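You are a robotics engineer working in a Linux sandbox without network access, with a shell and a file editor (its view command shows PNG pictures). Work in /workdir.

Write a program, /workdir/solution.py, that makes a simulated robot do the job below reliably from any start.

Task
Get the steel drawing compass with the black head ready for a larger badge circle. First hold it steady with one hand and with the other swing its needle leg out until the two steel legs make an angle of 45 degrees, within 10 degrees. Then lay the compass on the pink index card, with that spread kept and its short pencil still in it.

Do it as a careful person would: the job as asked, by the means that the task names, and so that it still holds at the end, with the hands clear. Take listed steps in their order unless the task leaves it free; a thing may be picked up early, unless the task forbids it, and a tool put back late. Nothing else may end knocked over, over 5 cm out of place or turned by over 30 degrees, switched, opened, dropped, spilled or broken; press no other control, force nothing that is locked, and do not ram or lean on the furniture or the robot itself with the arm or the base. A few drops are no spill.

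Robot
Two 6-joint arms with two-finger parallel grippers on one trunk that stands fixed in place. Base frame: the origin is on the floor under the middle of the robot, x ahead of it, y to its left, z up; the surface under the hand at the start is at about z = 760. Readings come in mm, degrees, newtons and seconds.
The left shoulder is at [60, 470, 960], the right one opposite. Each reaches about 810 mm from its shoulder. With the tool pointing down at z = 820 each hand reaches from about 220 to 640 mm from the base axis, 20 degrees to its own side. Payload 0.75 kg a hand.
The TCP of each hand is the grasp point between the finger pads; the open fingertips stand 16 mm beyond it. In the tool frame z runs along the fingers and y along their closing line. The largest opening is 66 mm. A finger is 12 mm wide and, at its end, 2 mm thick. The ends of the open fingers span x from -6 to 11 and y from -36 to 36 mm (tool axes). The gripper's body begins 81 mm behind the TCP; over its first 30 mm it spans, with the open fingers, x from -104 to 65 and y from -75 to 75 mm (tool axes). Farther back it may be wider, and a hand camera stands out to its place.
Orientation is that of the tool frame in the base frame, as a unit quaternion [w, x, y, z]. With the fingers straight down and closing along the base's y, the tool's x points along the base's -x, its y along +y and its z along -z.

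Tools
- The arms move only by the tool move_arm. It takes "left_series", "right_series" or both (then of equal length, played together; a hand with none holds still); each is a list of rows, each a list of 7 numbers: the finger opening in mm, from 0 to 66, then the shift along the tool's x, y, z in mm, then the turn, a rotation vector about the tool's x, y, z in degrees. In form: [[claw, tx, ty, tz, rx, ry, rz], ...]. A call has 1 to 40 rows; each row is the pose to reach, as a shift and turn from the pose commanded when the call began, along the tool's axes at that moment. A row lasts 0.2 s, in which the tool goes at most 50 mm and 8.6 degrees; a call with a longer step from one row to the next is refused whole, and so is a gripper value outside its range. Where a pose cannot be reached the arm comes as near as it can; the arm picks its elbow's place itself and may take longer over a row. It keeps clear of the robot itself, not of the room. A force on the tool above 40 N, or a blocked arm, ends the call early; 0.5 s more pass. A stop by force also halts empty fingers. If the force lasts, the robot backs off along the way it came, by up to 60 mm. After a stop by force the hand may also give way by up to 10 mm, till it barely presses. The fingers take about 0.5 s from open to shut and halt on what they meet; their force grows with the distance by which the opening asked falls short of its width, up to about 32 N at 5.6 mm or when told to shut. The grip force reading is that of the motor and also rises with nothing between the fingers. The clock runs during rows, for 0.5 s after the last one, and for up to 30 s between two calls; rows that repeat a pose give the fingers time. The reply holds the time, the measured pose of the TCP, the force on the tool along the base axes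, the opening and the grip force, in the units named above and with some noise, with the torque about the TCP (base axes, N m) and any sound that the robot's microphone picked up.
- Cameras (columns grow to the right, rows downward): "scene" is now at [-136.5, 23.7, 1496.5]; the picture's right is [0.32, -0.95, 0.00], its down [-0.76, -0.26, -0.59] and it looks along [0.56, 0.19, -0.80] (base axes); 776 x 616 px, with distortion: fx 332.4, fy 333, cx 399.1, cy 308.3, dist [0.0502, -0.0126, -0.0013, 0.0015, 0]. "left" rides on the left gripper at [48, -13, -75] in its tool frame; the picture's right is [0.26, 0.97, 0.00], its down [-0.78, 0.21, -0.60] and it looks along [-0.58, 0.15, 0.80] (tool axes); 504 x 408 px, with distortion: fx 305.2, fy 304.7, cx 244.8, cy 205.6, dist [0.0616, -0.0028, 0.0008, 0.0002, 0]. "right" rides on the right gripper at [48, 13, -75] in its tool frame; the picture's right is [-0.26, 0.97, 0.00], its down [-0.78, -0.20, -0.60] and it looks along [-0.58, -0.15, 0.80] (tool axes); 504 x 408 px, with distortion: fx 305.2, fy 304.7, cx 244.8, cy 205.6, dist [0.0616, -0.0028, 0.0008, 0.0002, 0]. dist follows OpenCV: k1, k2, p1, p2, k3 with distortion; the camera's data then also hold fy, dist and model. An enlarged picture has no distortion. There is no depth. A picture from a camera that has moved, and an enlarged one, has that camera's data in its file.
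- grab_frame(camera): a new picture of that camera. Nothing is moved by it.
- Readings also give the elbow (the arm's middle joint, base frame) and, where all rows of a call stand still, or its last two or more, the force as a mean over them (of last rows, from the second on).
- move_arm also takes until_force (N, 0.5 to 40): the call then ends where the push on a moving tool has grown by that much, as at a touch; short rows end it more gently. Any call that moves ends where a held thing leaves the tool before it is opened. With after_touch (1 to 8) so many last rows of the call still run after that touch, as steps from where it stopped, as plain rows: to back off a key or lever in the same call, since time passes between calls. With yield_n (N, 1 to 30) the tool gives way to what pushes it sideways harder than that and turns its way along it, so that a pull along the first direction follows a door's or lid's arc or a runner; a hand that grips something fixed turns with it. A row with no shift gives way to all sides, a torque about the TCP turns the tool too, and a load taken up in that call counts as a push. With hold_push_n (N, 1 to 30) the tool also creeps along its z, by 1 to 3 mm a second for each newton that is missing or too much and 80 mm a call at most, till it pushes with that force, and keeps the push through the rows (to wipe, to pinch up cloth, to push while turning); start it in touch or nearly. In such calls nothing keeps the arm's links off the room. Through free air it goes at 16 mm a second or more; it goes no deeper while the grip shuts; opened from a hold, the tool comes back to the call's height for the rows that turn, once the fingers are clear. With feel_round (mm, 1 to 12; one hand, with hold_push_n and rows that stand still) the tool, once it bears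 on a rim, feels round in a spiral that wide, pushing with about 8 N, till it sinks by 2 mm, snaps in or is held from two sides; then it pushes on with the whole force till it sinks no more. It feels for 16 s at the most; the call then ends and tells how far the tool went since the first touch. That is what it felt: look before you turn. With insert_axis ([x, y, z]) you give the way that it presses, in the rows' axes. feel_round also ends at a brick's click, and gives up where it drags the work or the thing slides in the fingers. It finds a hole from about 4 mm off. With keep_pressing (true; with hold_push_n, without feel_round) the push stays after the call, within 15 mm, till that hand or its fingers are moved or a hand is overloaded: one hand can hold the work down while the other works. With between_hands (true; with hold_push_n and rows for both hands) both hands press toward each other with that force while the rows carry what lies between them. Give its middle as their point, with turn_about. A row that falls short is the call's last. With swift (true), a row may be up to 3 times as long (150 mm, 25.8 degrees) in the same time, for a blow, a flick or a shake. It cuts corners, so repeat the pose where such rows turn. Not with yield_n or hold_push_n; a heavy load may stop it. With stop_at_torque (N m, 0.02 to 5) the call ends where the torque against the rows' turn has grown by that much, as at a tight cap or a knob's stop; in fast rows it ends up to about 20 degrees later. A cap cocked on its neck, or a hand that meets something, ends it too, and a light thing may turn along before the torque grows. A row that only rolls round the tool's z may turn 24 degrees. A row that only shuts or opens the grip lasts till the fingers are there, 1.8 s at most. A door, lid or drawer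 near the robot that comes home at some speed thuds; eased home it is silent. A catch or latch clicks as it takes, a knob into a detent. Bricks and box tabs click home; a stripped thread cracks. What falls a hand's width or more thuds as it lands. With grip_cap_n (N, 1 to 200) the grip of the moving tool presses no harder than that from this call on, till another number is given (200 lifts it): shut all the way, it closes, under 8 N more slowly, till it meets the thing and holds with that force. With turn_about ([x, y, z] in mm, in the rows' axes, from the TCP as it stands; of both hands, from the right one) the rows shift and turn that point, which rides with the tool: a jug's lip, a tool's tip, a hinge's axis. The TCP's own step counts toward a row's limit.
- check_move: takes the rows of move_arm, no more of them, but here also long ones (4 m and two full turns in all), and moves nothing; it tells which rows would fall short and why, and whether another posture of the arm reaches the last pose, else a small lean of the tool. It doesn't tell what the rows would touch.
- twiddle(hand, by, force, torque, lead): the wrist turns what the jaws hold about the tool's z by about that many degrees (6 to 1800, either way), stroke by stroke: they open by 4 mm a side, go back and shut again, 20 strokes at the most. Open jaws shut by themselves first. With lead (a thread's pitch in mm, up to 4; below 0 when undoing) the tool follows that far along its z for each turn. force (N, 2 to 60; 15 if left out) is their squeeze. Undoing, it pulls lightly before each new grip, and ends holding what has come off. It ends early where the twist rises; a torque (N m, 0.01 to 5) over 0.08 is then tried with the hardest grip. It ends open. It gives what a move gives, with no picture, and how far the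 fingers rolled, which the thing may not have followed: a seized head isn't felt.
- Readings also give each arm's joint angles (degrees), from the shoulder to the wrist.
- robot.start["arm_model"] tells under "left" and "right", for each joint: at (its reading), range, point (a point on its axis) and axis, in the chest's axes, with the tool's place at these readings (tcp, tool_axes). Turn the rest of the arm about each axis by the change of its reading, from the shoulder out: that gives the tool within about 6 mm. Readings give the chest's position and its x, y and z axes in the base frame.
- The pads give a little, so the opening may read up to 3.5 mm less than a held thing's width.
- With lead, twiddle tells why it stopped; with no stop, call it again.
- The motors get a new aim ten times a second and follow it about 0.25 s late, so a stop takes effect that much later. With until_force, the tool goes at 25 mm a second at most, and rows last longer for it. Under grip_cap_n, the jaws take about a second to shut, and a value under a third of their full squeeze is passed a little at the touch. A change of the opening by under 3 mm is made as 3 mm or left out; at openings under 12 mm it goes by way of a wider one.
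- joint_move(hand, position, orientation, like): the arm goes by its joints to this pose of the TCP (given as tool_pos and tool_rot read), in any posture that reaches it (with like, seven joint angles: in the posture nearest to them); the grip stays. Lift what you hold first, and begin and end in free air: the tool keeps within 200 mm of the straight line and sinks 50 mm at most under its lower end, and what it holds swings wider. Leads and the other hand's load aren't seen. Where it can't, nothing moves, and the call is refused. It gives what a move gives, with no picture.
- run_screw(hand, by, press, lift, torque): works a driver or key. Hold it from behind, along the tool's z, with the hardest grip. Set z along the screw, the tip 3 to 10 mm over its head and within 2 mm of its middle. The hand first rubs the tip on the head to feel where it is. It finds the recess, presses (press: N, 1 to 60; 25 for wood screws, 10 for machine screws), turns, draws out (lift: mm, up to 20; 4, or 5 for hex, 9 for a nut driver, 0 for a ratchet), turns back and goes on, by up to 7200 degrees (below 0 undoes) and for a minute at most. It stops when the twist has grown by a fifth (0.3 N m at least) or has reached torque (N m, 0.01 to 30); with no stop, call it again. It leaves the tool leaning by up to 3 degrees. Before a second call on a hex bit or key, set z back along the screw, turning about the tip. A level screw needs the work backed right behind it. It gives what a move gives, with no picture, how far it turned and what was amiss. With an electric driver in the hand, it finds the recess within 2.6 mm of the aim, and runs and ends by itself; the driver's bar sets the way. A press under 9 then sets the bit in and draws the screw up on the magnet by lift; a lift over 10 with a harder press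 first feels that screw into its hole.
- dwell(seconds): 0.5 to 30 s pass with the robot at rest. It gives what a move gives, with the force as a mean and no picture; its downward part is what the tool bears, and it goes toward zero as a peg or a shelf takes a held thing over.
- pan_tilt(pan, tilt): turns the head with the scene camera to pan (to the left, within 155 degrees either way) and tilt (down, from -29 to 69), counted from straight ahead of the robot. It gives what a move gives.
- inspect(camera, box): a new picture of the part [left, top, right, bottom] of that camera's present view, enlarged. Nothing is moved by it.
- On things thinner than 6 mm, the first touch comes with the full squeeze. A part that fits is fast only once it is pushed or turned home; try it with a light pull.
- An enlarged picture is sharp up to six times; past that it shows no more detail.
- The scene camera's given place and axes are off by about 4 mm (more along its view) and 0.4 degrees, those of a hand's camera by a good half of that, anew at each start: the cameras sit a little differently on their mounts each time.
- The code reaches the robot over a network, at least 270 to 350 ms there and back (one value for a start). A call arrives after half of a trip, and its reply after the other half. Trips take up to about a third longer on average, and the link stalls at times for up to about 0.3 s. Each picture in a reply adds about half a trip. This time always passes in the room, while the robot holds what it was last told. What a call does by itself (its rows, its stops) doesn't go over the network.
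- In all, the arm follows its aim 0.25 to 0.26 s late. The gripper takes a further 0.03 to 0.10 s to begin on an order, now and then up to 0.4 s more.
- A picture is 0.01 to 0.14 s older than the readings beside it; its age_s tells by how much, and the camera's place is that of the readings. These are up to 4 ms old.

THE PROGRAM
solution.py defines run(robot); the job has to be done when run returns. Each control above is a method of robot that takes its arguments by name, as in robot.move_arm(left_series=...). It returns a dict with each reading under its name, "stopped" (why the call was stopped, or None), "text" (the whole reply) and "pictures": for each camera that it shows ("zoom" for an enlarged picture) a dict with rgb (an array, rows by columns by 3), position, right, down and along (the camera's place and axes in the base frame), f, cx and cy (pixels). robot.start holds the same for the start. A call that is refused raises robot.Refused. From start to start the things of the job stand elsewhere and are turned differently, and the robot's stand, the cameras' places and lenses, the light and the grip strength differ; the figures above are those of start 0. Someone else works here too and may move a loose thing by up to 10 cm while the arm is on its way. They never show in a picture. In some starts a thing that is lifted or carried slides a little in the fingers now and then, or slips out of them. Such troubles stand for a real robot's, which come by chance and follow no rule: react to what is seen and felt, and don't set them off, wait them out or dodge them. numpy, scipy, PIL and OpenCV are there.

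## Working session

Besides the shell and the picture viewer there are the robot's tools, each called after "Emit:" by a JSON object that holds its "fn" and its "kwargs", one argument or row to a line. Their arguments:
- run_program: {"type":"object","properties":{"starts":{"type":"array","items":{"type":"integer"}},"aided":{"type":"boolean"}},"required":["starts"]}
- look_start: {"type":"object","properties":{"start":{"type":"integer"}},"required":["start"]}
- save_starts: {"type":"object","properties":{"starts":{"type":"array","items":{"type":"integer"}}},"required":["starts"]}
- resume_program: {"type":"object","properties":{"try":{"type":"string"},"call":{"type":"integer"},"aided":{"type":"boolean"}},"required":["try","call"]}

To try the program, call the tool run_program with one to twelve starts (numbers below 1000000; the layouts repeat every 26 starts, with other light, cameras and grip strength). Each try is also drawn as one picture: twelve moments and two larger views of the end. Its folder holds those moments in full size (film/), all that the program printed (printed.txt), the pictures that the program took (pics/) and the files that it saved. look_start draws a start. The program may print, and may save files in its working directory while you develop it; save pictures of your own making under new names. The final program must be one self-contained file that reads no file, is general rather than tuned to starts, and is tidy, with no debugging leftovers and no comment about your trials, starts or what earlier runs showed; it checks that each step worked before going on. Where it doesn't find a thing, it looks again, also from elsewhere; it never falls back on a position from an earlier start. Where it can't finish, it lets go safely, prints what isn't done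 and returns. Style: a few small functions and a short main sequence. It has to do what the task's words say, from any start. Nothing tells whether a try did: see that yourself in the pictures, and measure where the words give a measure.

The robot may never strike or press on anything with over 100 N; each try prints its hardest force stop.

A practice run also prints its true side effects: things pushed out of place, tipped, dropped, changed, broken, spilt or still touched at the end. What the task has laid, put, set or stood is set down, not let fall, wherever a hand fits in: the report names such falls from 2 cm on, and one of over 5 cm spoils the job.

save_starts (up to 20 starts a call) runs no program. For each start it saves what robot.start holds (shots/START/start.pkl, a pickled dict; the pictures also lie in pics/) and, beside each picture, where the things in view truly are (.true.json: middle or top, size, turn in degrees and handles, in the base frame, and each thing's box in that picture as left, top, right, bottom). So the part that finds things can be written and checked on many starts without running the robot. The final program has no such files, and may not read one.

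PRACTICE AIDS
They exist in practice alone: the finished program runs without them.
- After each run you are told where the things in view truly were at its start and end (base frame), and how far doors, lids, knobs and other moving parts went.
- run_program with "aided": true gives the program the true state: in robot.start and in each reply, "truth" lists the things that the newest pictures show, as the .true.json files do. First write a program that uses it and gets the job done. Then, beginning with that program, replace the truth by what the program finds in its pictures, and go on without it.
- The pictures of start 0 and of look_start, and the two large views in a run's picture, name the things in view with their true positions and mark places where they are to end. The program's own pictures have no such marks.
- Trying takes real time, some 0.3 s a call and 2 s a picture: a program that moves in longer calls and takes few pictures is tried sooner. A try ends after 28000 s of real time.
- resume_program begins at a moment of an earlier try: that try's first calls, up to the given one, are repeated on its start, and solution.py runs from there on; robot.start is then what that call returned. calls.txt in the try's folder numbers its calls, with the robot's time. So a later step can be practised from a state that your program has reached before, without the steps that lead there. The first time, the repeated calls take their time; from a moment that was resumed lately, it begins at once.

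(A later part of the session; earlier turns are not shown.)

Emit:
{"fn": "run_program", "kwargs": {
  "starts": [1],
  "aided": true
}}

```text
start 1: the program ran to its end; ended at 22 s after 15 calls; force stops 0; side effects: none; picture: runs/005_start1/film.png
truly, at the start (base frame, mm): drawing compass middle [412.0, 57.0, 765.0], turned -90.0 degrees; compass needle leg middle [419.0, 77.0, 764.0], turned to 23.6 degrees (shut 6.0, open 90.0); index card middle [396.0, -72.0, 761.0], turned -91.0 degrees; compass head middle [380.0, 80.0, 765.0], turned to 11.8 degrees (shut 0.0, open 48.0); short pencil middle [424.0, 44.0, 766.0], turned -15.0 degrees; compass clamp nut middle [438.0, 31.0, 766.0], turned to 0.0 degrees (shut 0.0, open 180.0); drawing sheet middle [588.0, 318.0, 760.0], its own corners [[487.0, 469.0, 760.0], [479.0, 172.0, 760.0], [689.0, 167.0, 760.0], [697.0, 464.0, 760.0]], 100% lying open; steel ruler middle [611.0, -66.0, 760.0], turned -90.0 degrees; large paper disc middle [525.0, -285.0, 760.0], its own corners [[497.0, -257.0, 760.0], [497.0, -313.0, 760.0], [553.0, -313.0, 760.0], [554.0, -257.0, 760.0]], 100% lying open; medium paper disc middle [520.0, -375.0, 760.0], its own corners [[493.0, -362.0, 760.0], [507.0, -402.0, 760.0], [547.0, -388.0, 760.0], [533.0, -348.0, 760.0]], 100% lying open; long pencil middle [735.0, 300.0, 764.0], turned -86.0 degrees; sketch pen middle [737.0, 21.0, 765.0], turned 2.0 degrees
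truly, at the end (base frame, mm): drawing compass middle [412.0, 57.0, 765.0], turned -90.0 degrees; compass needle leg middle [419.0, 77.0, 764.0], turned to 23.6 degrees (shut 6.0, open 90.0); index card middle [396.0, -72.0, 761.0], turned -91.0 degrees; compass head middle [380.0, 80.0, 765.0], turned to 11.8 degrees (shut 0.0, open 48.0); short pencil middle [424.0, 44.0, 766.0], turned -15.0 degrees; compass clamp nut middle [438.0, 31.0, 766.0], turned to 0.0 degrees (shut 0.0, open 180.0); large paper disc middle [525.0, -285.0, 760.0], its own corners [[497.0, -257.0, 760.0], [497.0, -313.0, 760.0], [553.0, -313.0, 760.0], [554.0, -257.0, 760.0]], 100% lying open; medium paper disc middle [520.0, -375.0, 760.0], its own corners [[493.0, -362.0, 760.0], [507.0, -402.0, 760.0], [547.0, -388.0, 760.0], [533.0, -348.0, 760.0]], 100% lying open; drawing sheet middle [588.0, 318.0, 760.0], its own corners [[487.0, 469.0, 760.0], [479.0, 172.0, 760.0], [689.0, 167.0, 760.0], [697.0, 464.0, 760.0]], 100% lying open; small paper disc middle [515.0, -447.0, 760.0], its own corners [[495.0, -445.0, 760.0], [513.0, -467.0, 760.0], [535.0, -449.0, 760.0], [517.0, -427.0, 760.0]], 100% lying open; large paper disc middle [645.0, -300.0, 760.0], its own corners [[612.0, -277.0, 760.0], [622.0, -332.0, 760.0], [677.0, -323.0, 760.0], [668.0, -267.0, 760.0]], 100% lying open; steel ruler middle [611.0, -66.0, 760.0], turned -90.0 degrees; ribbon middle [545.0, -523.0, 761.0], its own corners [[487.0, -510.0, 760.0], [489.0, -531.0, 760.0], [602.0, -534.0, 760.0], [600.0, -513.0, 760.0]], 100% lying open; ribbon middle [550.0, -575.0, 761.0], its own corners [[494.0, -559.0, 760.0], [495.0, -580.0, 760.0], [606.0, -591.0, 760.0], [606.0, -569.0, 760.0]], 100% lying open
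truly, parts that move: compass needle leg turns from 6 (shut) to 90 (open) degrees: 23.6 at the start, 23.6 to 23.6 on the way, 23.6 at the end; compass head turns from 0 (shut) to 48 (open) degrees: 11.8 at the start, 11.8 to 11.8 on the way, 11.8 at the end; compass clamp nut turns from 0 (shut) to 180 (open) degrees: 0 at the start, 0 to 0 on the way, 0 at the end
rque': [-0.26, 0.19, 0.01], 'right_gripper_width': 65.9, 'right_finger_force': 0.0, 'right_joint angles': [42.3, -1.8, 0.0, 114.3, 0.4, 68.1, 12.1], 'right_elbow': [96.9, -436.0, 1261.8], "left joints allow a turn about the tool's z of": [230.0, -160.0], 'chest position': [0.2, 0.1, 960.0], 'chest axes': [[1.0, 0.0, 0.0], [0.0, 1.0, 0.0], [0.0, 0.0, 1.0]], 'head pan, tilt': [1.8, 52.8], 'pictures': []}
aim [390.  75. 805.] got [403.6  70.7 805.2]
clock: 21.3
left_tool_pos: [328.2, 177.7, 915.9]
left_tool_rot: [0.178, 0.249, 0.951, -0.043]
left_force: [7.5, -9.2, -4.7]
left_wrist_torque: [-0.16, -0.21, -0.16]
left_gripper_width: 0.0
left_finger_force: 19.6
left_joint angles: [51.5, 2.5, 0.0, 118.6, -12.7, 40.1, 30.5]
left_elbow: [105.1, 412.9, 1257.1]
right_tool_pos: [299.4, -249.8, 947.1]
right_tool_rot: [-0.005, -0.259, 0.966, 0.0]
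right_force: [9.2, 10.3, 0.2]
right_wrist_torque: [-0.27, 0.21, 0.02]
right_gripper_width: 65.9
right_finger_force: 0.0
right_joint angles: [42.3, -1.8, 0.0, 114.3, 0.4, 68.1, 12.1]
right_elbow: [96.9, -436.0, 1261.8]
left joints allow a turn about the tool's z of: [200.0, -140.0]
chest position: [0.2, 0.1, 960.0]
chest axes: [[1.0, 0.0, 0.0], [0.0, 1.0, 0.0], [0.0, 0.0, 1.0]]
head pan, tilt: [1.8, 52.8]
{'stopped': None, 'clock': 21.3, 'left_tool_pos': [328.2, 177.7, 915.9], 'left_tool_rot': [0.178, 0.249, 0.951, -0.043], 'left_force': [7.5, -9.2, -4.7], 'left_wrist_torque': [-0.16, -0.21, -0.16], 'left_gripper_width': 0.0, 'left_finger_force': 19.6, 'left_joint angles': [51.5, 2.5, 0.0, 118.6, -12.7, 40.1, 30.5], 'left_elbow': [105.1, 412.9, 1257.1], 'right_tool_pos': [299.4, -249.8, 947.1], 'right_tool_rot': [-0.005, -0.259, 0.966, 0.0], 'right_force': [9.2, 10.3, 0.2], 'right_wrist_torque': [-0.27, 0.21, 0.02], 'right_gripper_width': 65.9, 'right_finger_force': 0.0, 'right_joint angles': [42.3, -1.8, 0.0, 114.3, 0.4, 68.1, 12.1], 'right_elbow': [96.9, -436.0, 1261.8], "left joints allow a turn about the tool's z of": [200.0, -140.0], 'chest position': [0.2, 0.1, 960.0], 'chest axes': [[1.0, 0.0, 0.0], [0.0, 1.0, 0.0], [0.0, 0.0, 1.0]], 'head pan, tilt': [1.8, 52.8], 'pictures': []}
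aim [330. 180. 915.] got [328.2 177.7 915.9]
5.98 times; it has an f, cx and cy of its own {'position': array([-131.9,    2.4, 1497.5]), 'right': array([ 0.0314, -0.9995,  0.    ]), 'down': array([-0.7959, -0.025 , -0.6049]), 'along': array([ 0.6046,  0.019 , -0.7963]), 'f': 1931.3, 'cx': 412.6, 'cy': 237.8, 'age_s': 0.097, 'rgb': (616, 776, 3)}
```

```bash
cd /workdir; ls -R runs/005_start1; grep -v "^{" runs/005_start1/printed.txt | cut -c1-300 | head -150; cat runs/005_start1/calls.txt | cut -c1-200
```

```text
runs/005_start1:
calls.txt
film
film.png
pics
printed.txt
solution.py

runs/005_start1/film:
00_0s.png
01_0s.png
02_5s.png
03_5s.png
04_5s.png
05_14s.png
06_14s.png
07_21s.png
08_21s.png
09_21s.png
10_22s.png
11_22s.png

runs/005_start1/pics:
000_left.json
000_left.png
000_right.json
000_right.png
000_scene.json
000_scene.png
003_left.json
003_left.png
006_left.json
006_left.png
007_zoom.json
007_zoom.png
009_left.json
009_left.png
012_left.json
012_left.png
014_left.json
014_left.png
017_left.json
017_left.png
018_zoom.json
018_zoom.png
['Refused', 'start']
clock: 2.5
left_tool_pos: [379.4, 175.8, 986.7]
left_tool_rot: [-0.004, 0.001, 1.0, 0.004]
left_force: [1.2, -1.3, 0.2]
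left_wrist_torque: [0.19, 0.15, 0.02]
left_gripper_width: 65.9
left_finger_force: 0.0
left_joint angles: [42.6, 16.0, 0.0, 82.7, 0.0, 82.0, 42.5]
left_elbow: [163.0, 375.1, 1231.8]
right_tool_pos: [299.6, -249.7, 947.0]
right_tool_rot: [-0.006, -0.26, 0.966, 0.0]
right_force: [10.1, 10.8, 1.2]
right_wrist_torque: [-0.27, 0.18, 0.04]
right_gripper_width: 65.9
right_finger_force: 0.0
right_joint angles: [42.4, -1.7, 0.0, 114.3, 0.4, 68.1, 12.1]
right_elbow: [96.9, -436.0, 1261.8]
right joints allow a turn about the tool's z of: [160.0, -180.0]
chest position: [0.2, 0.1, 960.0]
chest axes: [[1.0, 0.0, 0.0], [0.0, 1.0, 0.0], [0.0, 0.0, 1.0]]
head pan, tilt: [1.8, 52.8]
aim [ 300. -250.  950.] got [ 299.6 -249.7  947. ]
clock: 4.9
left_tool_pos: [362.6, 88.5, 863.4]
left_tool_rot: [0.174, 0.242, 0.953, -0.048]
left_force: [1.6, -1.9, 6.7]
left_wrist_torque: [0.2, 0.23, 0.16]
left_gripper_width: 65.9
left_finger_force: 0.0
left_joint angles: [55.2, 22.7, 0.0, 100.4, -14.0, 39.0, 36.1]
left_elbow: [156.8, 330.0, 1213.8]
right_tool_pos: [299.7, -250.2, 947.1]
right_tool_rot: [-0.006, -0.26, 0.966, 0.0]
right_force: [9.8, 11.0, 0.7]
right_wrist_torque: [-0.26, 0.18, 0.0]
right_gripper_width: 65.9
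right_finger_force: 0.2
right_joint angles: [42.3, -1.8, 0.0, 114.3, 0.4, 68.1, 12.1]
right_elbow: [96.9, -436.0, 1261.8]
left joints allow a turn about the tool's z of: [210.0, -140.0]
chest position: [0.2, 0.1, 960.0]
chest axes: [[1.0, 0.0, 0.0], [0.0, 1.0, 0.0], [0.0, 0.0, 1.0]]
head pan, tilt: [1.8, 52.8]
aim [360.  90. 855.] got [362.6  88.5 863.4]
taken
dict_keys(['stopped', 'text', 'taken', 'truth', 'pictures'])
clock: 7.2
left_tool_pos: [396.4, 71.1, 805.7]
left_tool_rot: [0.0, 0.255, 0.967, 0.006]
left_force: [-14.1, 15.6, 2.6]
left_wrist_torque: [-0.22, -0.26, -0.01]
left_gripper_width: 65.9
left_finger_force: 0.0
left_joint angles: [50.1, 44.2, 0.0, 71.0, -0.6, 65.3, 20.8]
left_elbow: [222.1, 277.1, 1133.0]
right_tool_pos: [299.4, -249.8, 947.1]
right_tool_rot: [-0.006, -0.26, 0.966, 0.0]
right_force: [9.1, 10.1, 2.1]
right_wrist_torque: [-0.28, 0.19, -0.03]
right_gripper_width: 65.9
right_finger_force: 0.1
right_joint angles: [42.3, -1.8, 0.0, 114.3, 0.4, 68.1, 12.1]
right_elbow: [96.9, -436.0, 1261.8]
left joints allow a turn about the tool's z of: [190.0, -150.0]
chest position: [0.2, 0.1, 960.0]
chest axes: [[1.0, 0.0, 0.0], [0.0, 1.0, 0.0], [0.0, 0.0, 1.0]]
head pan, tilt: [1.8, 52.8]
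aim [400.  70. 810.] got [396.4  71.1 805.7]
1.98 times; it has an f, cx and cy of its own {'position': array([349.2,  82.1, 880.5]), 'right': array([0.2546, 0.9669, 0.0134]), 'down': array([ 0.7755, -0.2124,  0.5945]), 'along': array([ 0.5777, -0.1409, -0.804 ]), 'f': 603.4, 'cx': 194.1, 'cy': 359.9, 'age_s': 0.089, 'rgb': (408, 504, 3)}
clock: 9.9
left_tool_pos: [429.1, 56.3, 808.9]
left_tool_rot: [-0.125, 0.246, 0.961, 0.029]
left_force: [-18.6, 18.5, 2.1]
left_wrist_torque: [-0.14, -0.34, 0.08]
left_gripper_width: 65.9
left_finger_force: 0.0
left_joint angles: [46.6, 69.9, 0.0, 21.0, 4.9, 102.9, 18.2]
left_elbow: [268.0, 251.0, 1007.1]
right_tool_pos: [299.4, -249.8, 947.1]
right_tool_rot: [-0.005, -0.259, 0.966, 0.0]
right_force: [9.9, 10.2, 1.6]
right_wrist_torque: [-0.27, 0.19, 0.04]
right_gripper_width: 65.9
right_finger_force: 0.1
right_joint angles: [42.3, -1.8, 0.0, 114.3, 0.4, 68.1, 12.1]
right_elbow: [96.9, -436.0, 1261.8]
left joints allow a turn about the tool's z of: [190.0, -150.0]
chest position: [0.2, 0.1, 960.0]
chest axes: [[1.0, 0.0, 0.0], [0.0, 1.0, 0.0], [0.0, 0.0, 1.0]]
head pan, tilt: [1.8, 52.8]
aim [430.  55. 810.] got [429.1  56.3 808.9]
clock: 14.5
left_tool_pos: [425.6, 58.8, 788.4]
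left_tool_rot: [0.08, 0.807, 0.567, -0.146]
left_force: [13.7, -13.6, -6.9]
left_wrist_torque: [0.17, 0.03, -0.1]
left_gripper_width: 65.9
left_finger_force: 0.0
left_joint angles: [41.8, 48.1, 0.0, 69.4, 21.5, 59.0, -78.6]
left_elbow: [256.0, 294.8, 1116.3]
right_tool_pos: [299.4, -249.8, 947.1]
right_tool_rot: [-0.005, -0.259, 0.966, 0.0]
right_force: [10.1, 10.0, 1.3]
right_wrist_torque: [-0.27, 0.19, 0.02]
right_gripper_width: 65.9
right_finger_force: 0.0
right_joint angles: [42.3, -1.8, 0.0, 114.3, 0.4, 68.1, 12.1]
right_elbow: [96.9, -436.0, 1261.8]
left joints allow a turn about the tool's z of: [90.0, -250.0]
chest position: [0.2, 0.1, 960.0]
chest axes: [[1.0, 0.0, 0.0], [0.0, 1.0, 0.0], [0.0, 0.0, 1.0]]
head pan, tilt: [1.8, 52.8]
aim [430.  55. 810.] got [425.6  58.8 788.4]
clock: 18.4
left_tool_pos: [403.6, 70.7, 805.2]
left_tool_rot: [0.307, 0.416, 0.848, -0.121]
left_force: [9.1, -11.9, -10.9]
left_wrist_torque: [0.01, 0.03, 0.05]
left_gripper_width: 30.1
left_finger_force: 0.1
left_joint angles: [49.7, 30.8, 0.0, 108.0, -25.0, 3.0, 22.0]
left_elbow: [192.1, 314.2, 1187.1]
left hand out of reach, approached as far as the arm can: row 12 (row 12: the arm can't take that pose from this posture; short by 3.0 mm and 7.0 degrees)
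right_tool_pos: [299.4, -249.8, 947.1]
right_tool_rot: [-0.005, -0.259, 0.966, 0.0]
right_force: [9.7, 11.1, 1.2]
right_wrist_torque: [-0.26, 0.19, 0.01]
right_gripper_width: 65.9
right_finger_force: 0.0
right_joint angles: [42.3, -1.8, 0.0, 114.3, 0.4, 68.1, 12.1]
right_elbow: [96.9, -436.0, 1261.8]
left joints allow a turn about the tool's z of: [230.0, -160.0]
chest position: [0.2, 0.1, 960.0]
chest axes: [[1.0, 0.0, 0.0], [0.0, 1.0, 0.0], [0.0, 0.0, 1.0]]
head pan, tilt: [1.8, 52.8]
aim [390.  75. 805.] got [403.6  70.7 805.2]
clock: 21.3
left_tool_pos: [328.2, 177.7, 915.9]
left_tool_rot: [0.178, 0.249, 0.951, -0.043]
left_force: [7.5, -9.2, -4.7]
left_wrist_torque: [-0.16, -0.21, -0.16]
left_gripper_width: 0.0
left_finger_force: 19.6
left_joint angles: [51.5, 2.5, 0.0, 118.6, -12.7, 40.1, 30.5]
left_elbow: [105.1, 412.9, 1257.1]
right_tool_pos: [299.4, -249.8, 947.1]
right_tool_rot: [-0.005, -0.259, 0.966, 0.0]
right_force: [9.2, 10.3, 0.2]
right_wrist_torque: [-0.27, 0.21, 0.02]
1 2.5 s move_arm
2 4.9 s move_arm
3 5.3 s grab_frame
4 7.2 s move_arm
5 7.6 s grab_frame
6 8.1 s inspect
7 9.9 s move_arm
8 10.2 s grab_frame
9 14.5 s move_arm
10 14.9 s grab_frame
11 18.4 s move_arm
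12 18.8 s grab_frame
13 21.3 s move_arm
14 21.6 s grab_frame
15 22.2 s inspect
```

View /workdir/runs/005_start1/film.png

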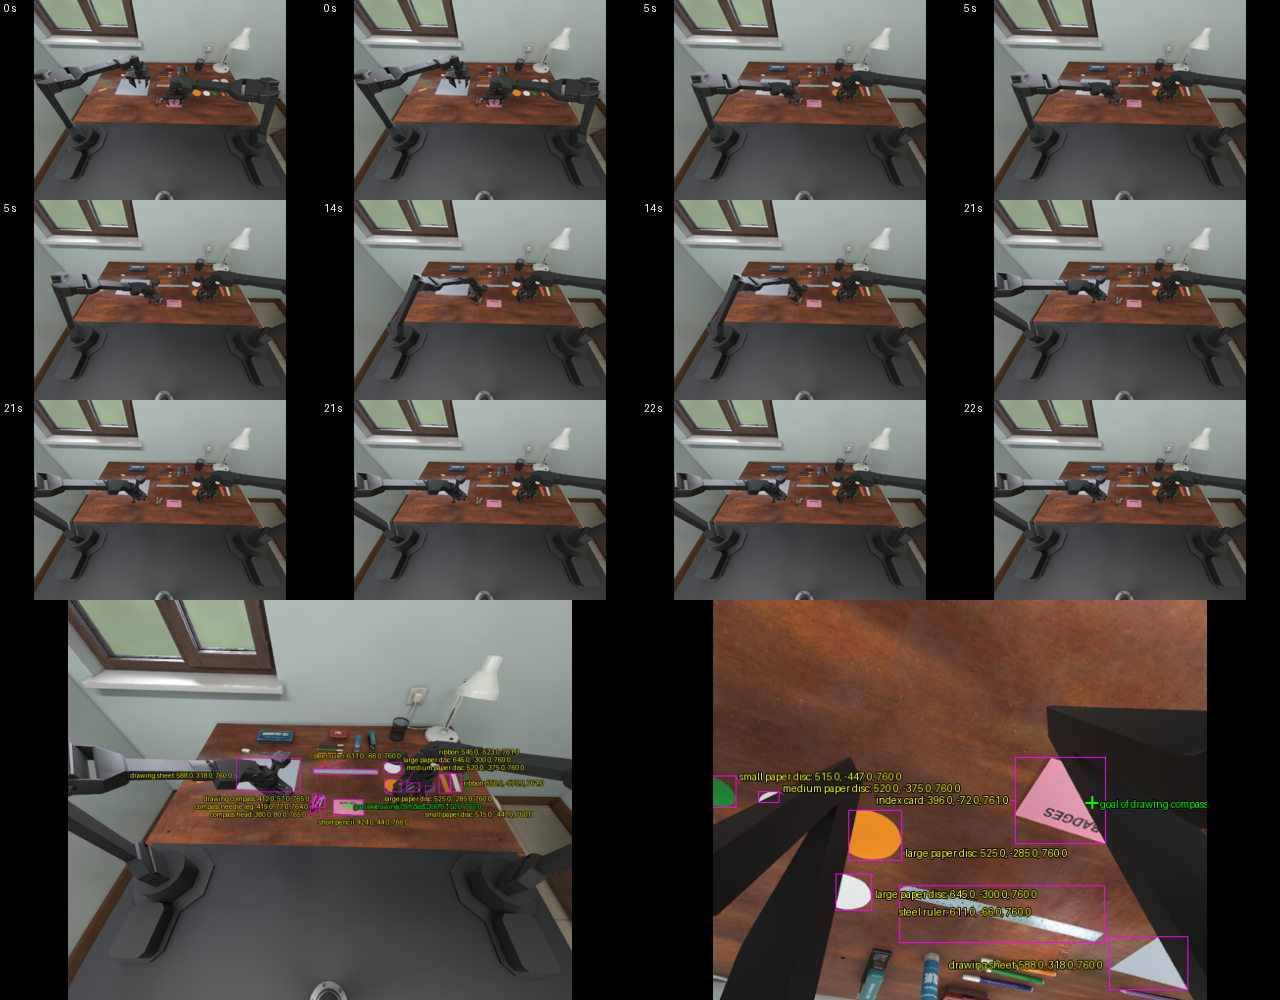

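```bash
cd /workdir; cat > mont.py <<'E'
import sys
from PIL import Image, ImageDraw
def mont(files,out,cols=3,scale=1.0):
    ims=[Image.open(f).convert('RGB') for f in files]
    w=int(max(i.width for i in ims)*scale);h=int(max(i.height for i in ims)*scale)
    rows=(len(ims)+cols-1)//cols
    W=Image.new('RGB',(cols*w,rows*h))
    for k,(i,f) in enumerate(zip(ims,files)):
        i=i.resize((int(i.width*scale),int(i.height*scale)),Image.LANCZOS)
        ImageDraw.Draw(i).text((3,3),'/'.join(f.split('/')[-3::2]),fill=(255,255,0))
        W.paste(i,((k%cols)*w,(k//cols)*h))
    W.save(out)
if __name__=='__main__':
    mont(sys.argv[4:],sys.argv[1],int(sys.argv[2]),float(sys.argv[3]))
E
P=runs/005_start1/pics; python3 mont.py pics/m.png 3 1.2 $P/003_left.png $P/006_left.png $P/007_zoom.png $P/009_left.png $P/012_left.png $P/014_left.png
```

```text
(no output)
```

View /workdir/pics/m.png

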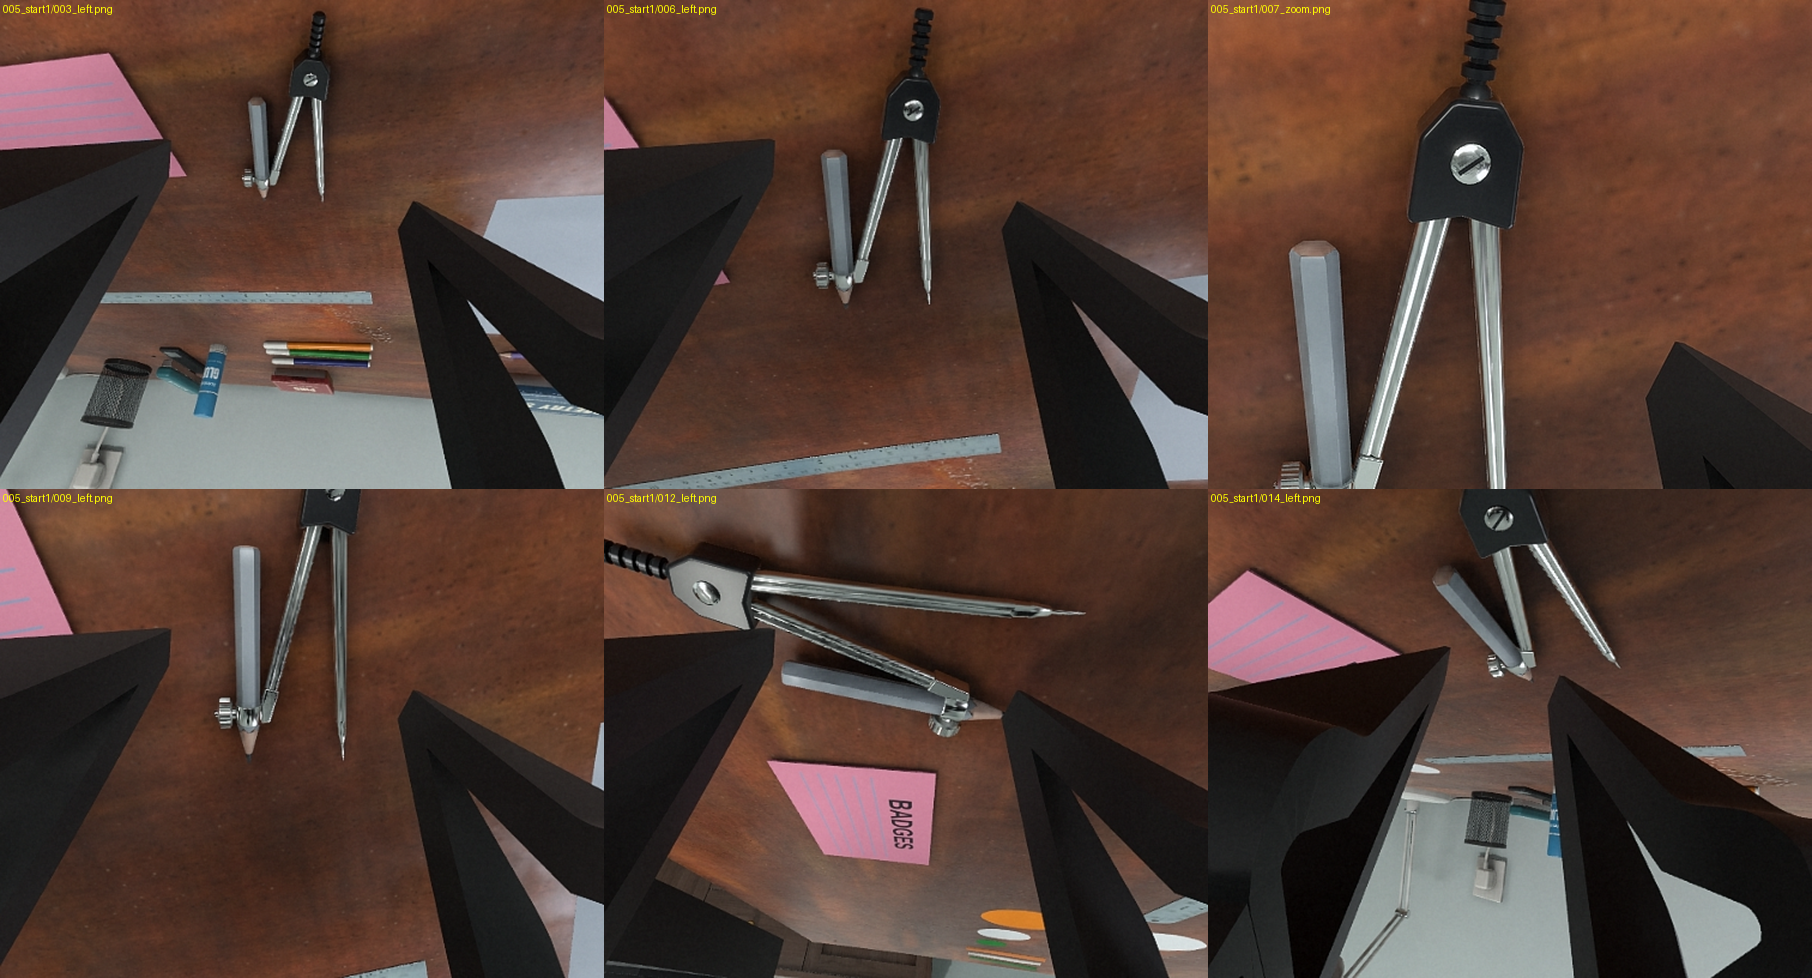

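View /workdir/runs/005_start1/pics/018_zoom.png

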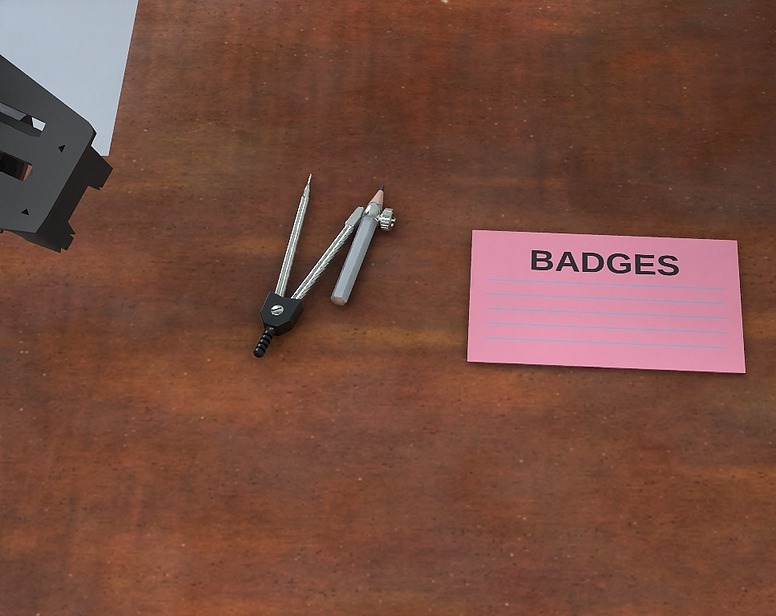

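```bash
cd /workdir; cat > solution.py <<'E'
import numpy as np, cv2, time
from scipy.spatial.transform import Rotation as Rot

def pose(r,h):
    w,x,y,z=r[h+'_tool_rot']
    return np.array(r[h+'_tool_pos'],float),Rot.from_quat([x,y,z,w]).as_matrix()
def frame(heading,lean,roll=0):
    return Rot.from_euler('z',heading,degrees=True).as_matrix()@Rot.from_euler('y',-lean,degrees=True).as_matrix()@np.diag([-1.,1,-1])@Rot.from_euler('z',roll,degrees=True).as_matrix()
CMD={}
def go(robot,h,p,R,claw,**k):
    p0,R0=CMD[h]
    d=R0.T@(p-p0); w=Rot.from_matrix(R0.T@R).as_rotvec(degrees=True)
    n=int(max(np.linalg.norm(d)/25,np.linalg.norm(w)/6,1))+1
    rows=[[claw,*(d*i/n),*(w*i/n)] for i in range(1,n+1)]
    rows+=[rows[-1]]
    r=robot.move_arm(**{h+'_series':[[float(v) for v in q] for q in rows]},**k)
    CMD[h]=(p,R)
    print([l for l in r['text'].split('\n') if 'reach' in l or 'stop' in l or 'clear' in l])
    q,Q=pose(r,h)
    print(h,'aim',p,'err',q-p,Rot.from_matrix(Q@R.T).as_rotvec(degrees=True).round(1),r[h+'_joint angles'],r[h+'_force'])
    return r
def proj(c,p):
    d=np.array(p)-c['position']; z=d@c['along']
    return np.array([c['cx']+c['f']*(d@c['right'])/z,c['cy']+c['f']*(d@c['down'])/z])
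def zoom(robot,p,w=130):
    u,v=proj(robot.start['pictures']['scene'],p)
    return robot.inspect(camera='scene',box=[int(u-w/2),int(v-w*.4),int(u+w/2),int(v+w*.4)])
def run(robot):
    r=robot.start
    for h in('left','right'): CMD[h]=pose(r,h)
    piv=np.array([380.,80,765])
    go(robot,'right',np.array([300.,-250,950]),frame(60,30),66)
    zoom(robot,piv+[30,-10,0])
    go(robot,'left',np.array([250.,60,1000]),frame(-90,30),66)
    zoom(robot,[250,100,1070],200)
    go(robot,'left',np.array([250.,60,1000]),frame(-90,80),66)
    zoom(robot,[250,130,1020],200)
    go(robot,'left',np.array([250.,60,1000]),frame(-90,80,90),66)
    zoom(robot,[250,130,1020],200)
    go(robot,'left',np.array([250.,60,1000]),frame(-90,80,180),0)
    zoom(robot,[250,130,1020],200)
    robot.grab_frame(camera='left')
    go(robot,'left',np.array([350.,100,950]),frame(-50,36,180),66)
    robot.grab_frame(camera='left')
    go(robot,'left',np.array([410.,70,870]),frame(-17,36,180),66)
    robot.grab_frame(camera='left')
    go(robot,'left',np.array([410.,70,820]),frame(-17,30,180),66)
    robot.grab_frame(camera='left')
    zoom(robot,[380,80,850],200)
E
```

```text
(no output)
```

Emit:
{"fn": "run_program", "kwargs": {
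  "starts": [1]
}}

```text
start 1: the program ran to its end; ended at 26 s after 18 calls; force stops 0; side effects: none; picture: runs/006_start1/film.png
truly, at the start (base frame, mm): drawing compass middle [412.0, 57.0, 765.0], turned -90.0 degrees; compass needle leg middle [419.0, 77.0, 764.0], turned to 23.6 degrees (shut 6.0, open 90.0); index card middle [396.0, -72.0, 761.0], turned -91.0 degrees; compass head middle [380.0, 80.0, 765.0], turned to 11.8 degrees (shut 0.0, open 48.0); short pencil middle [424.0, 44.0, 766.0], turned -15.0 degrees; compass clamp nut middle [438.0, 31.0, 766.0], turned to 0.0 degrees (shut 0.0, open 180.0); drawing sheet middle [588.0, 318.0, 760.0], its own corners [[487.0, 469.0, 760.0], [479.0, 172.0, 760.0], [689.0, 167.0, 760.0], [697.0, 464.0, 760.0]], 100% lying open; steel ruler middle [611.0, -66.0, 760.0], turned -90.0 degrees; large paper disc middle [525.0, -285.0, 760.0], its own corners [[497.0, -257.0, 760.0], [497.0, -313.0, 760.0], [553.0, -313.0, 760.0], [554.0, -257.0, 760.0]], 100% lying open; medium paper disc middle [520.0, -375.0, 760.0], its own corners [[493.0, -362.0, 760.0], [507.0, -402.0, 760.0], [547.0, -388.0, 760.0], [533.0, -348.0, 760.0]], 100% lying open; long pencil middle [735.0, 300.0, 764.0], turned -86.0 degrees; sketch pen middle [737.0, 21.0, 765.0], turned 2.0 degrees
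truly, at the end (base frame, mm): drawing compass middle [412.0, 57.0, 765.0], turned -90.0 degrees; compass needle leg middle [419.0, 77.0, 764.0], turned to 23.6 degrees (shut 6.0, open 90.0); index card middle [396.0, -72.0, 761.0], turned -91.0 degrees; large paper disc middle [525.0, -285.0, 760.0], its own corners [[497.0, -257.0, 760.0], [497.0, -313.0, 760.0], [553.0, -313.0, 760.0], [554.0, -257.0, 760.0]], 100% lying open; medium paper disc middle [520.0, -375.0, 760.0], its own corners [[493.0, -362.0, 760.0], [507.0, -402.0, 760.0], [547.0, -388.0, 760.0], [533.0, -348.0, 760.0]], 100% lying open; compass clamp nut middle [438.0, 31.0, 766.0], turned to 0.0 degrees (shut 0.0, open 180.0); short pencil middle [424.0, 44.0, 766.0], turned -15.0 degrees; compass head middle [380.0, 80.0, 765.0], turned to 11.8 degrees (shut 0.0, open 48.0); large paper disc middle [645.0, -300.0, 760.0], its own corners [[612.0, -277.0, 760.0], [622.0, -332.0, 760.0], [677.0, -323.0, 760.0], [668.0, -267.0, 760.0]], 100% lying open; steel ruler middle [611.0, -66.0, 760.0], turned -90.0 degrees; ribbon middle [545.0, -523.0, 761.0], its own corners [[487.0, -510.0, 760.0], [489.0, -531.0, 760.0], [602.0, -534.0, 760.0], [600.0, -513.0, 760.0]], 100% lying open
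truly, parts that move: compass needle leg turns from 6 (shut) to 90 (open) degrees: 23.6 at the start, 23.6 to 23.6 on the way, 23.6 at the end; compass head turns from 0 (shut) to 48 (open) degrees: 11.8 at the start, 11.8 to 11.8 on the way, 11.8 at the end; compass clamp nut turns from 0 (shut) to 180 (open) degrees: 0 at the start, 0 to 0 on the way, 0 at the end
[]
right aim [ 300. -250.  950.] err [1.3 1.5 0.2] [0.4 0.5 0.1] [34.8, -16.8, 0.0, 135.0, 22.0, 36.5, -39.9] [9.9, 8.6, 0.9]
[]
left aim [ 250.   60. 1000.] err [ 1.9 -0.7 -6.8] [0.9 0.  0.4] [58.6, 4.0, 0.0, 102.9, 19.3, 49.3, -40.6] [8.1, -12.1, 2.7]
[]
left aim [ 250.   60. 1000.] err [ 0.2 -0.9  7.5] [-0.4 -1.1 -0.1] [48.4, 3.3, 0.0, 132.5, 122.2, 50.6, -144.5] [1.0, -1.5, 6.4]
['left hand out of reach, approached as far as the arm can: row 6 (row 6: joint 6 at its end (1 is at the shoulder); short by 2.0 mm and 4.0 degrees)']
left aim [ 250.   60. 1000.] err [0.  0.5 5.6] [-0.1 57.4  9.9] [48.3, 3.4, 0.0, 132.7, 122.0, 50.6, -175.1] [-3.7, 0.0, 4.1]
['left hand out of reach, approached as far as the arm can: row 1 (row 1: joint 6 at its end (1 is at the shoulder); short by 1.0 mm and 5.0 degrees)']
left aim [ 250.   60. 1000.] err [-0.8  1.5  3.1] [  0.8 144.8  26.2] [48.0, 3.4, 0.0, 132.7, 120.7, 50.4, -175.3] [-3.5, 4.6, -2.2]
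[]
left aim [350. 100. 950.] err [-213.    -6.2   55. ] [1.000e-01 1.445e+02 2.610e+01] [48.5, 24.6, 0.0, 125.2, 99.1, 103.6, -161.3] [-7.2, 8.4, 5.9]
[]
left aim [410.  70. 870.] err [-363.3  -23.4  153.6] [  0.4 144.   26.1] [64.8, 27.7, 0.0, 111.6, 98.0, 103.6, -129.0] [-6.0, 12.2, 4.7]
[]
left aim [410.  70. 820.] err [-390.1  -40.8  227.8] [  1.6 144.5  28.4] [70.4, 27.2, 0.0, 111.4, 107.5, 103.3, -125.9] [1.0, 2.8, -9.6]
```

```bash
cd /workdir; P=runs/006_start1/pics; ls $P/*.png; python3 mont.py pics/m.png 2 1.0 $(ls $P/*zoom.png | sed -n 2,5p)
```

```text
runs/006_start1/pics/000_left.png
runs/006_start1/pics/000_right.png
runs/006_start1/pics/000_scene.png
runs/006_start1/pics/002_zoom.png
runs/006_start1/pics/005_zoom.png
runs/006_start1/pics/007_zoom.png
runs/006_start1/pics/010_zoom.png
runs/006_start1/pics/012_zoom.png
runs/006_start1/pics/013_left.png
runs/006_start1/pics/016_left.png
runs/006_start1/pics/018_left.png
runs/006_start1/pics/020_left.png
runs/006_start1/pics/022_zoom.png
```

View /workdir/pics/m.png

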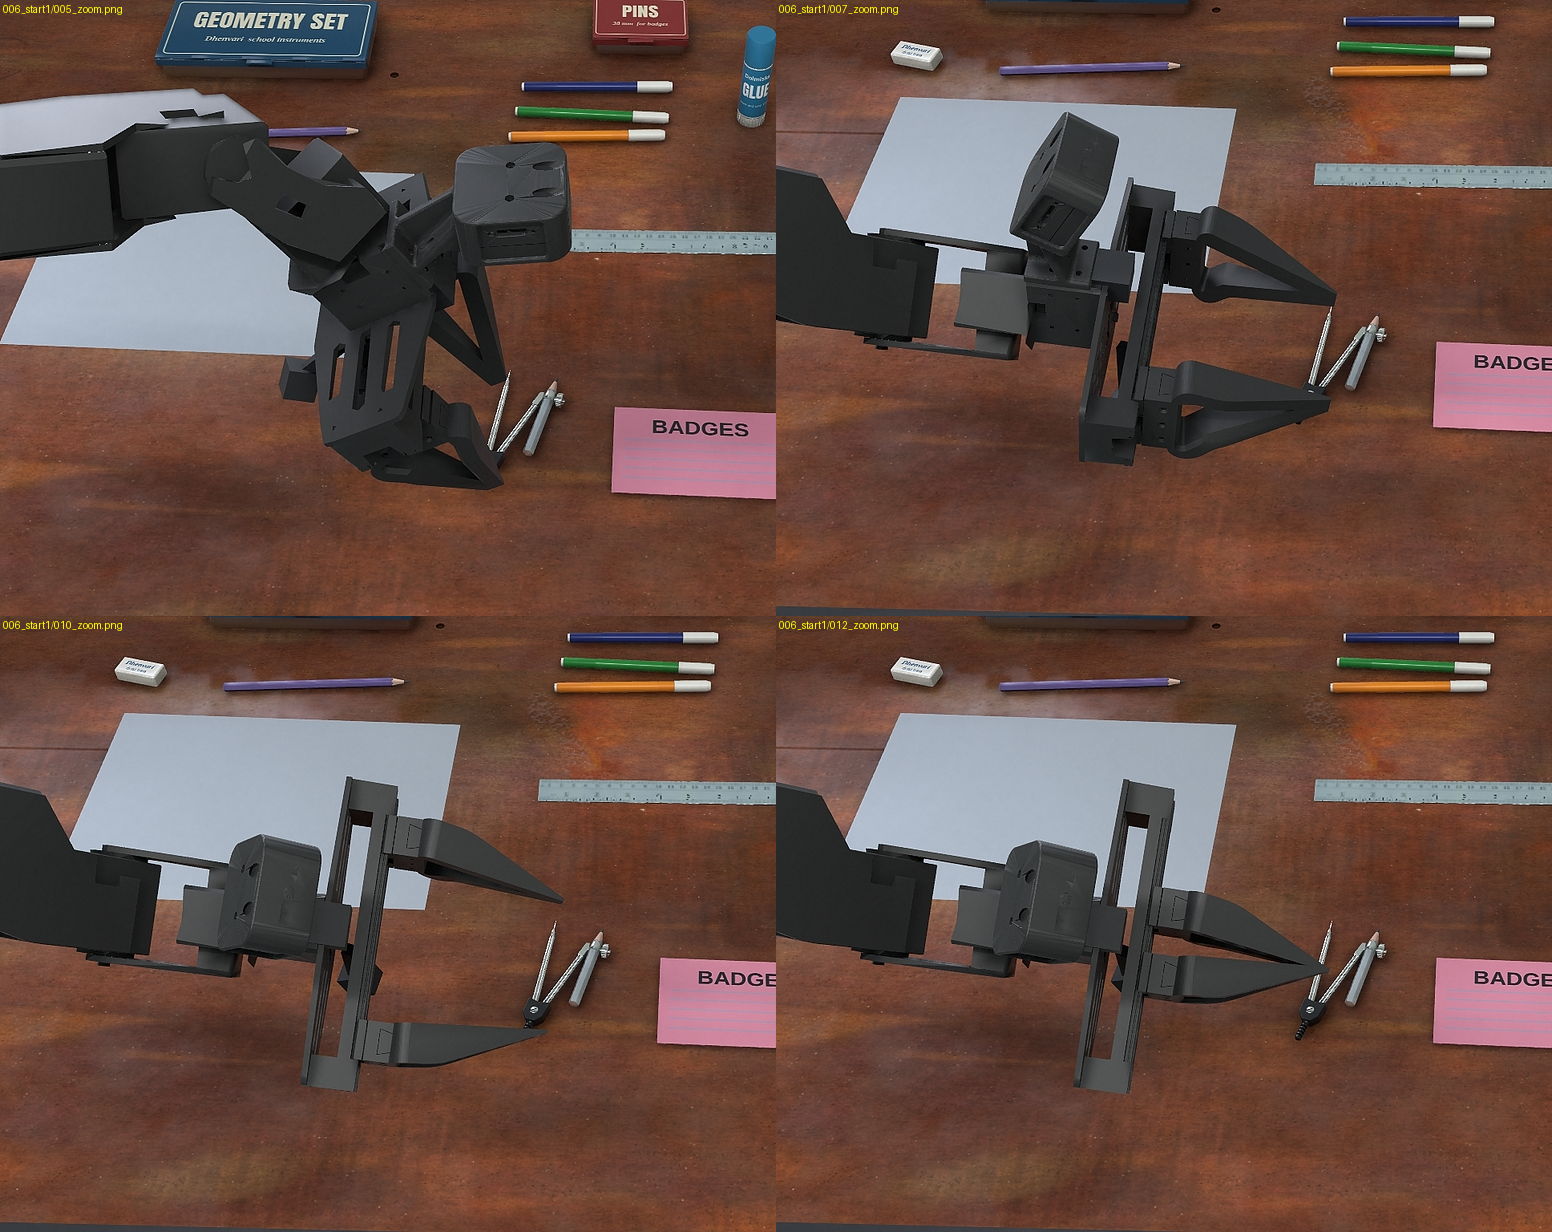

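```bash
cd /workdir; cat > util.py <<'E'
import json,numpy as np,cv2
from PIL import Image
def load(f):
    f=f.replace('.png','')
    c=json.load(open(f+'.json'))
    for k in('position','right','down','along','dist'):
        if k in c: c[k]=np.array(c[k],float)
    c['rgb']=np.array(Image.open(f+'.png').convert('RGB'))
    return c
def proj(c,P):
    d=np.asarray(P,float)-c['position']; z=d@c['along']
    x=d@c['right']/z; y=d@c['down']/z
    if 'dist' in c:
        k1,k2,p1,p2,k3=c['dist']; r=x*x+y*y; s=1+r*(k1+r*(k2+r*k3))
        x,y=x*s+2*p1*x*y+p2*(r+2*x*x), y*s+p1*(r+2*y*y)+2*p2*x*y
    return np.stack([c['cx']+c['f']*x,c['cy']+c.get('fy',c['f'])*y],-1)
def rect(c,o,yaw,xr,yr,s):
    a=np.radians(yaw); ex=np.array([np.cos(a),np.sin(a),0]); ey=np.array([-np.sin(a),np.cos(a),0])
    X,Y=np.meshgrid(np.arange(xr[0],xr[1],s),np.arange(yr[1],yr[0],-s))
    uv=proj(c,np.array(o)+X[...,None]*ex+Y[...,None]*ey).astype(np.float32)
    return cv2.remap(c['rgb'],uv[...,0],uv[...,1],cv2.INTER_CUBIC)
def grid(im,xr,yr,s,step=10):
    im=im.copy()
    for x in range(int(np.ceil(xr[0]/step))*step,xr[1],step):
        u=int(round((x-xr[0])/s)); im[::3,u]=(0,255,255); cv2.putText(im,str(x),(u+2,12),0,.4,(255,255,0))
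    for y in range(int(np.ceil(yr[0]/step+.01))*step,yr[1],step):
        v=int(round((yr[1]-y)/s)); im[v,::3]=(0,255,255); cv2.putText(im,str(y),(2,v-2),0,.4,(255,255,0))
    return im
E
python3 - <<'E'
from util import *
xr=(-50,100);yr=(-45,35);s=.1
a=grid(rect(load('runs/006_start1/pics/002_zoom'),[380,80,765],-17.5,xr,yr,s),xr,yr,s)
Image.fromarray(a).save('pics/m.png')
ims=[]
for f in['003_left','006_left','009_left','012_left']:
    xr=(-60,120);yr=(-55,45);s=.2
    ims.append(grid(rect(load('runs/005_start1/pics/'+f),[380,80,765],-17.5,xr,yr,s),xr,yr,s))
Image.fromarray(np.vstack([np.hstack(ims[:2]),np.hstack(ims[2:])])).save('pics/m2.png')
E
```

```text
(no output)
```

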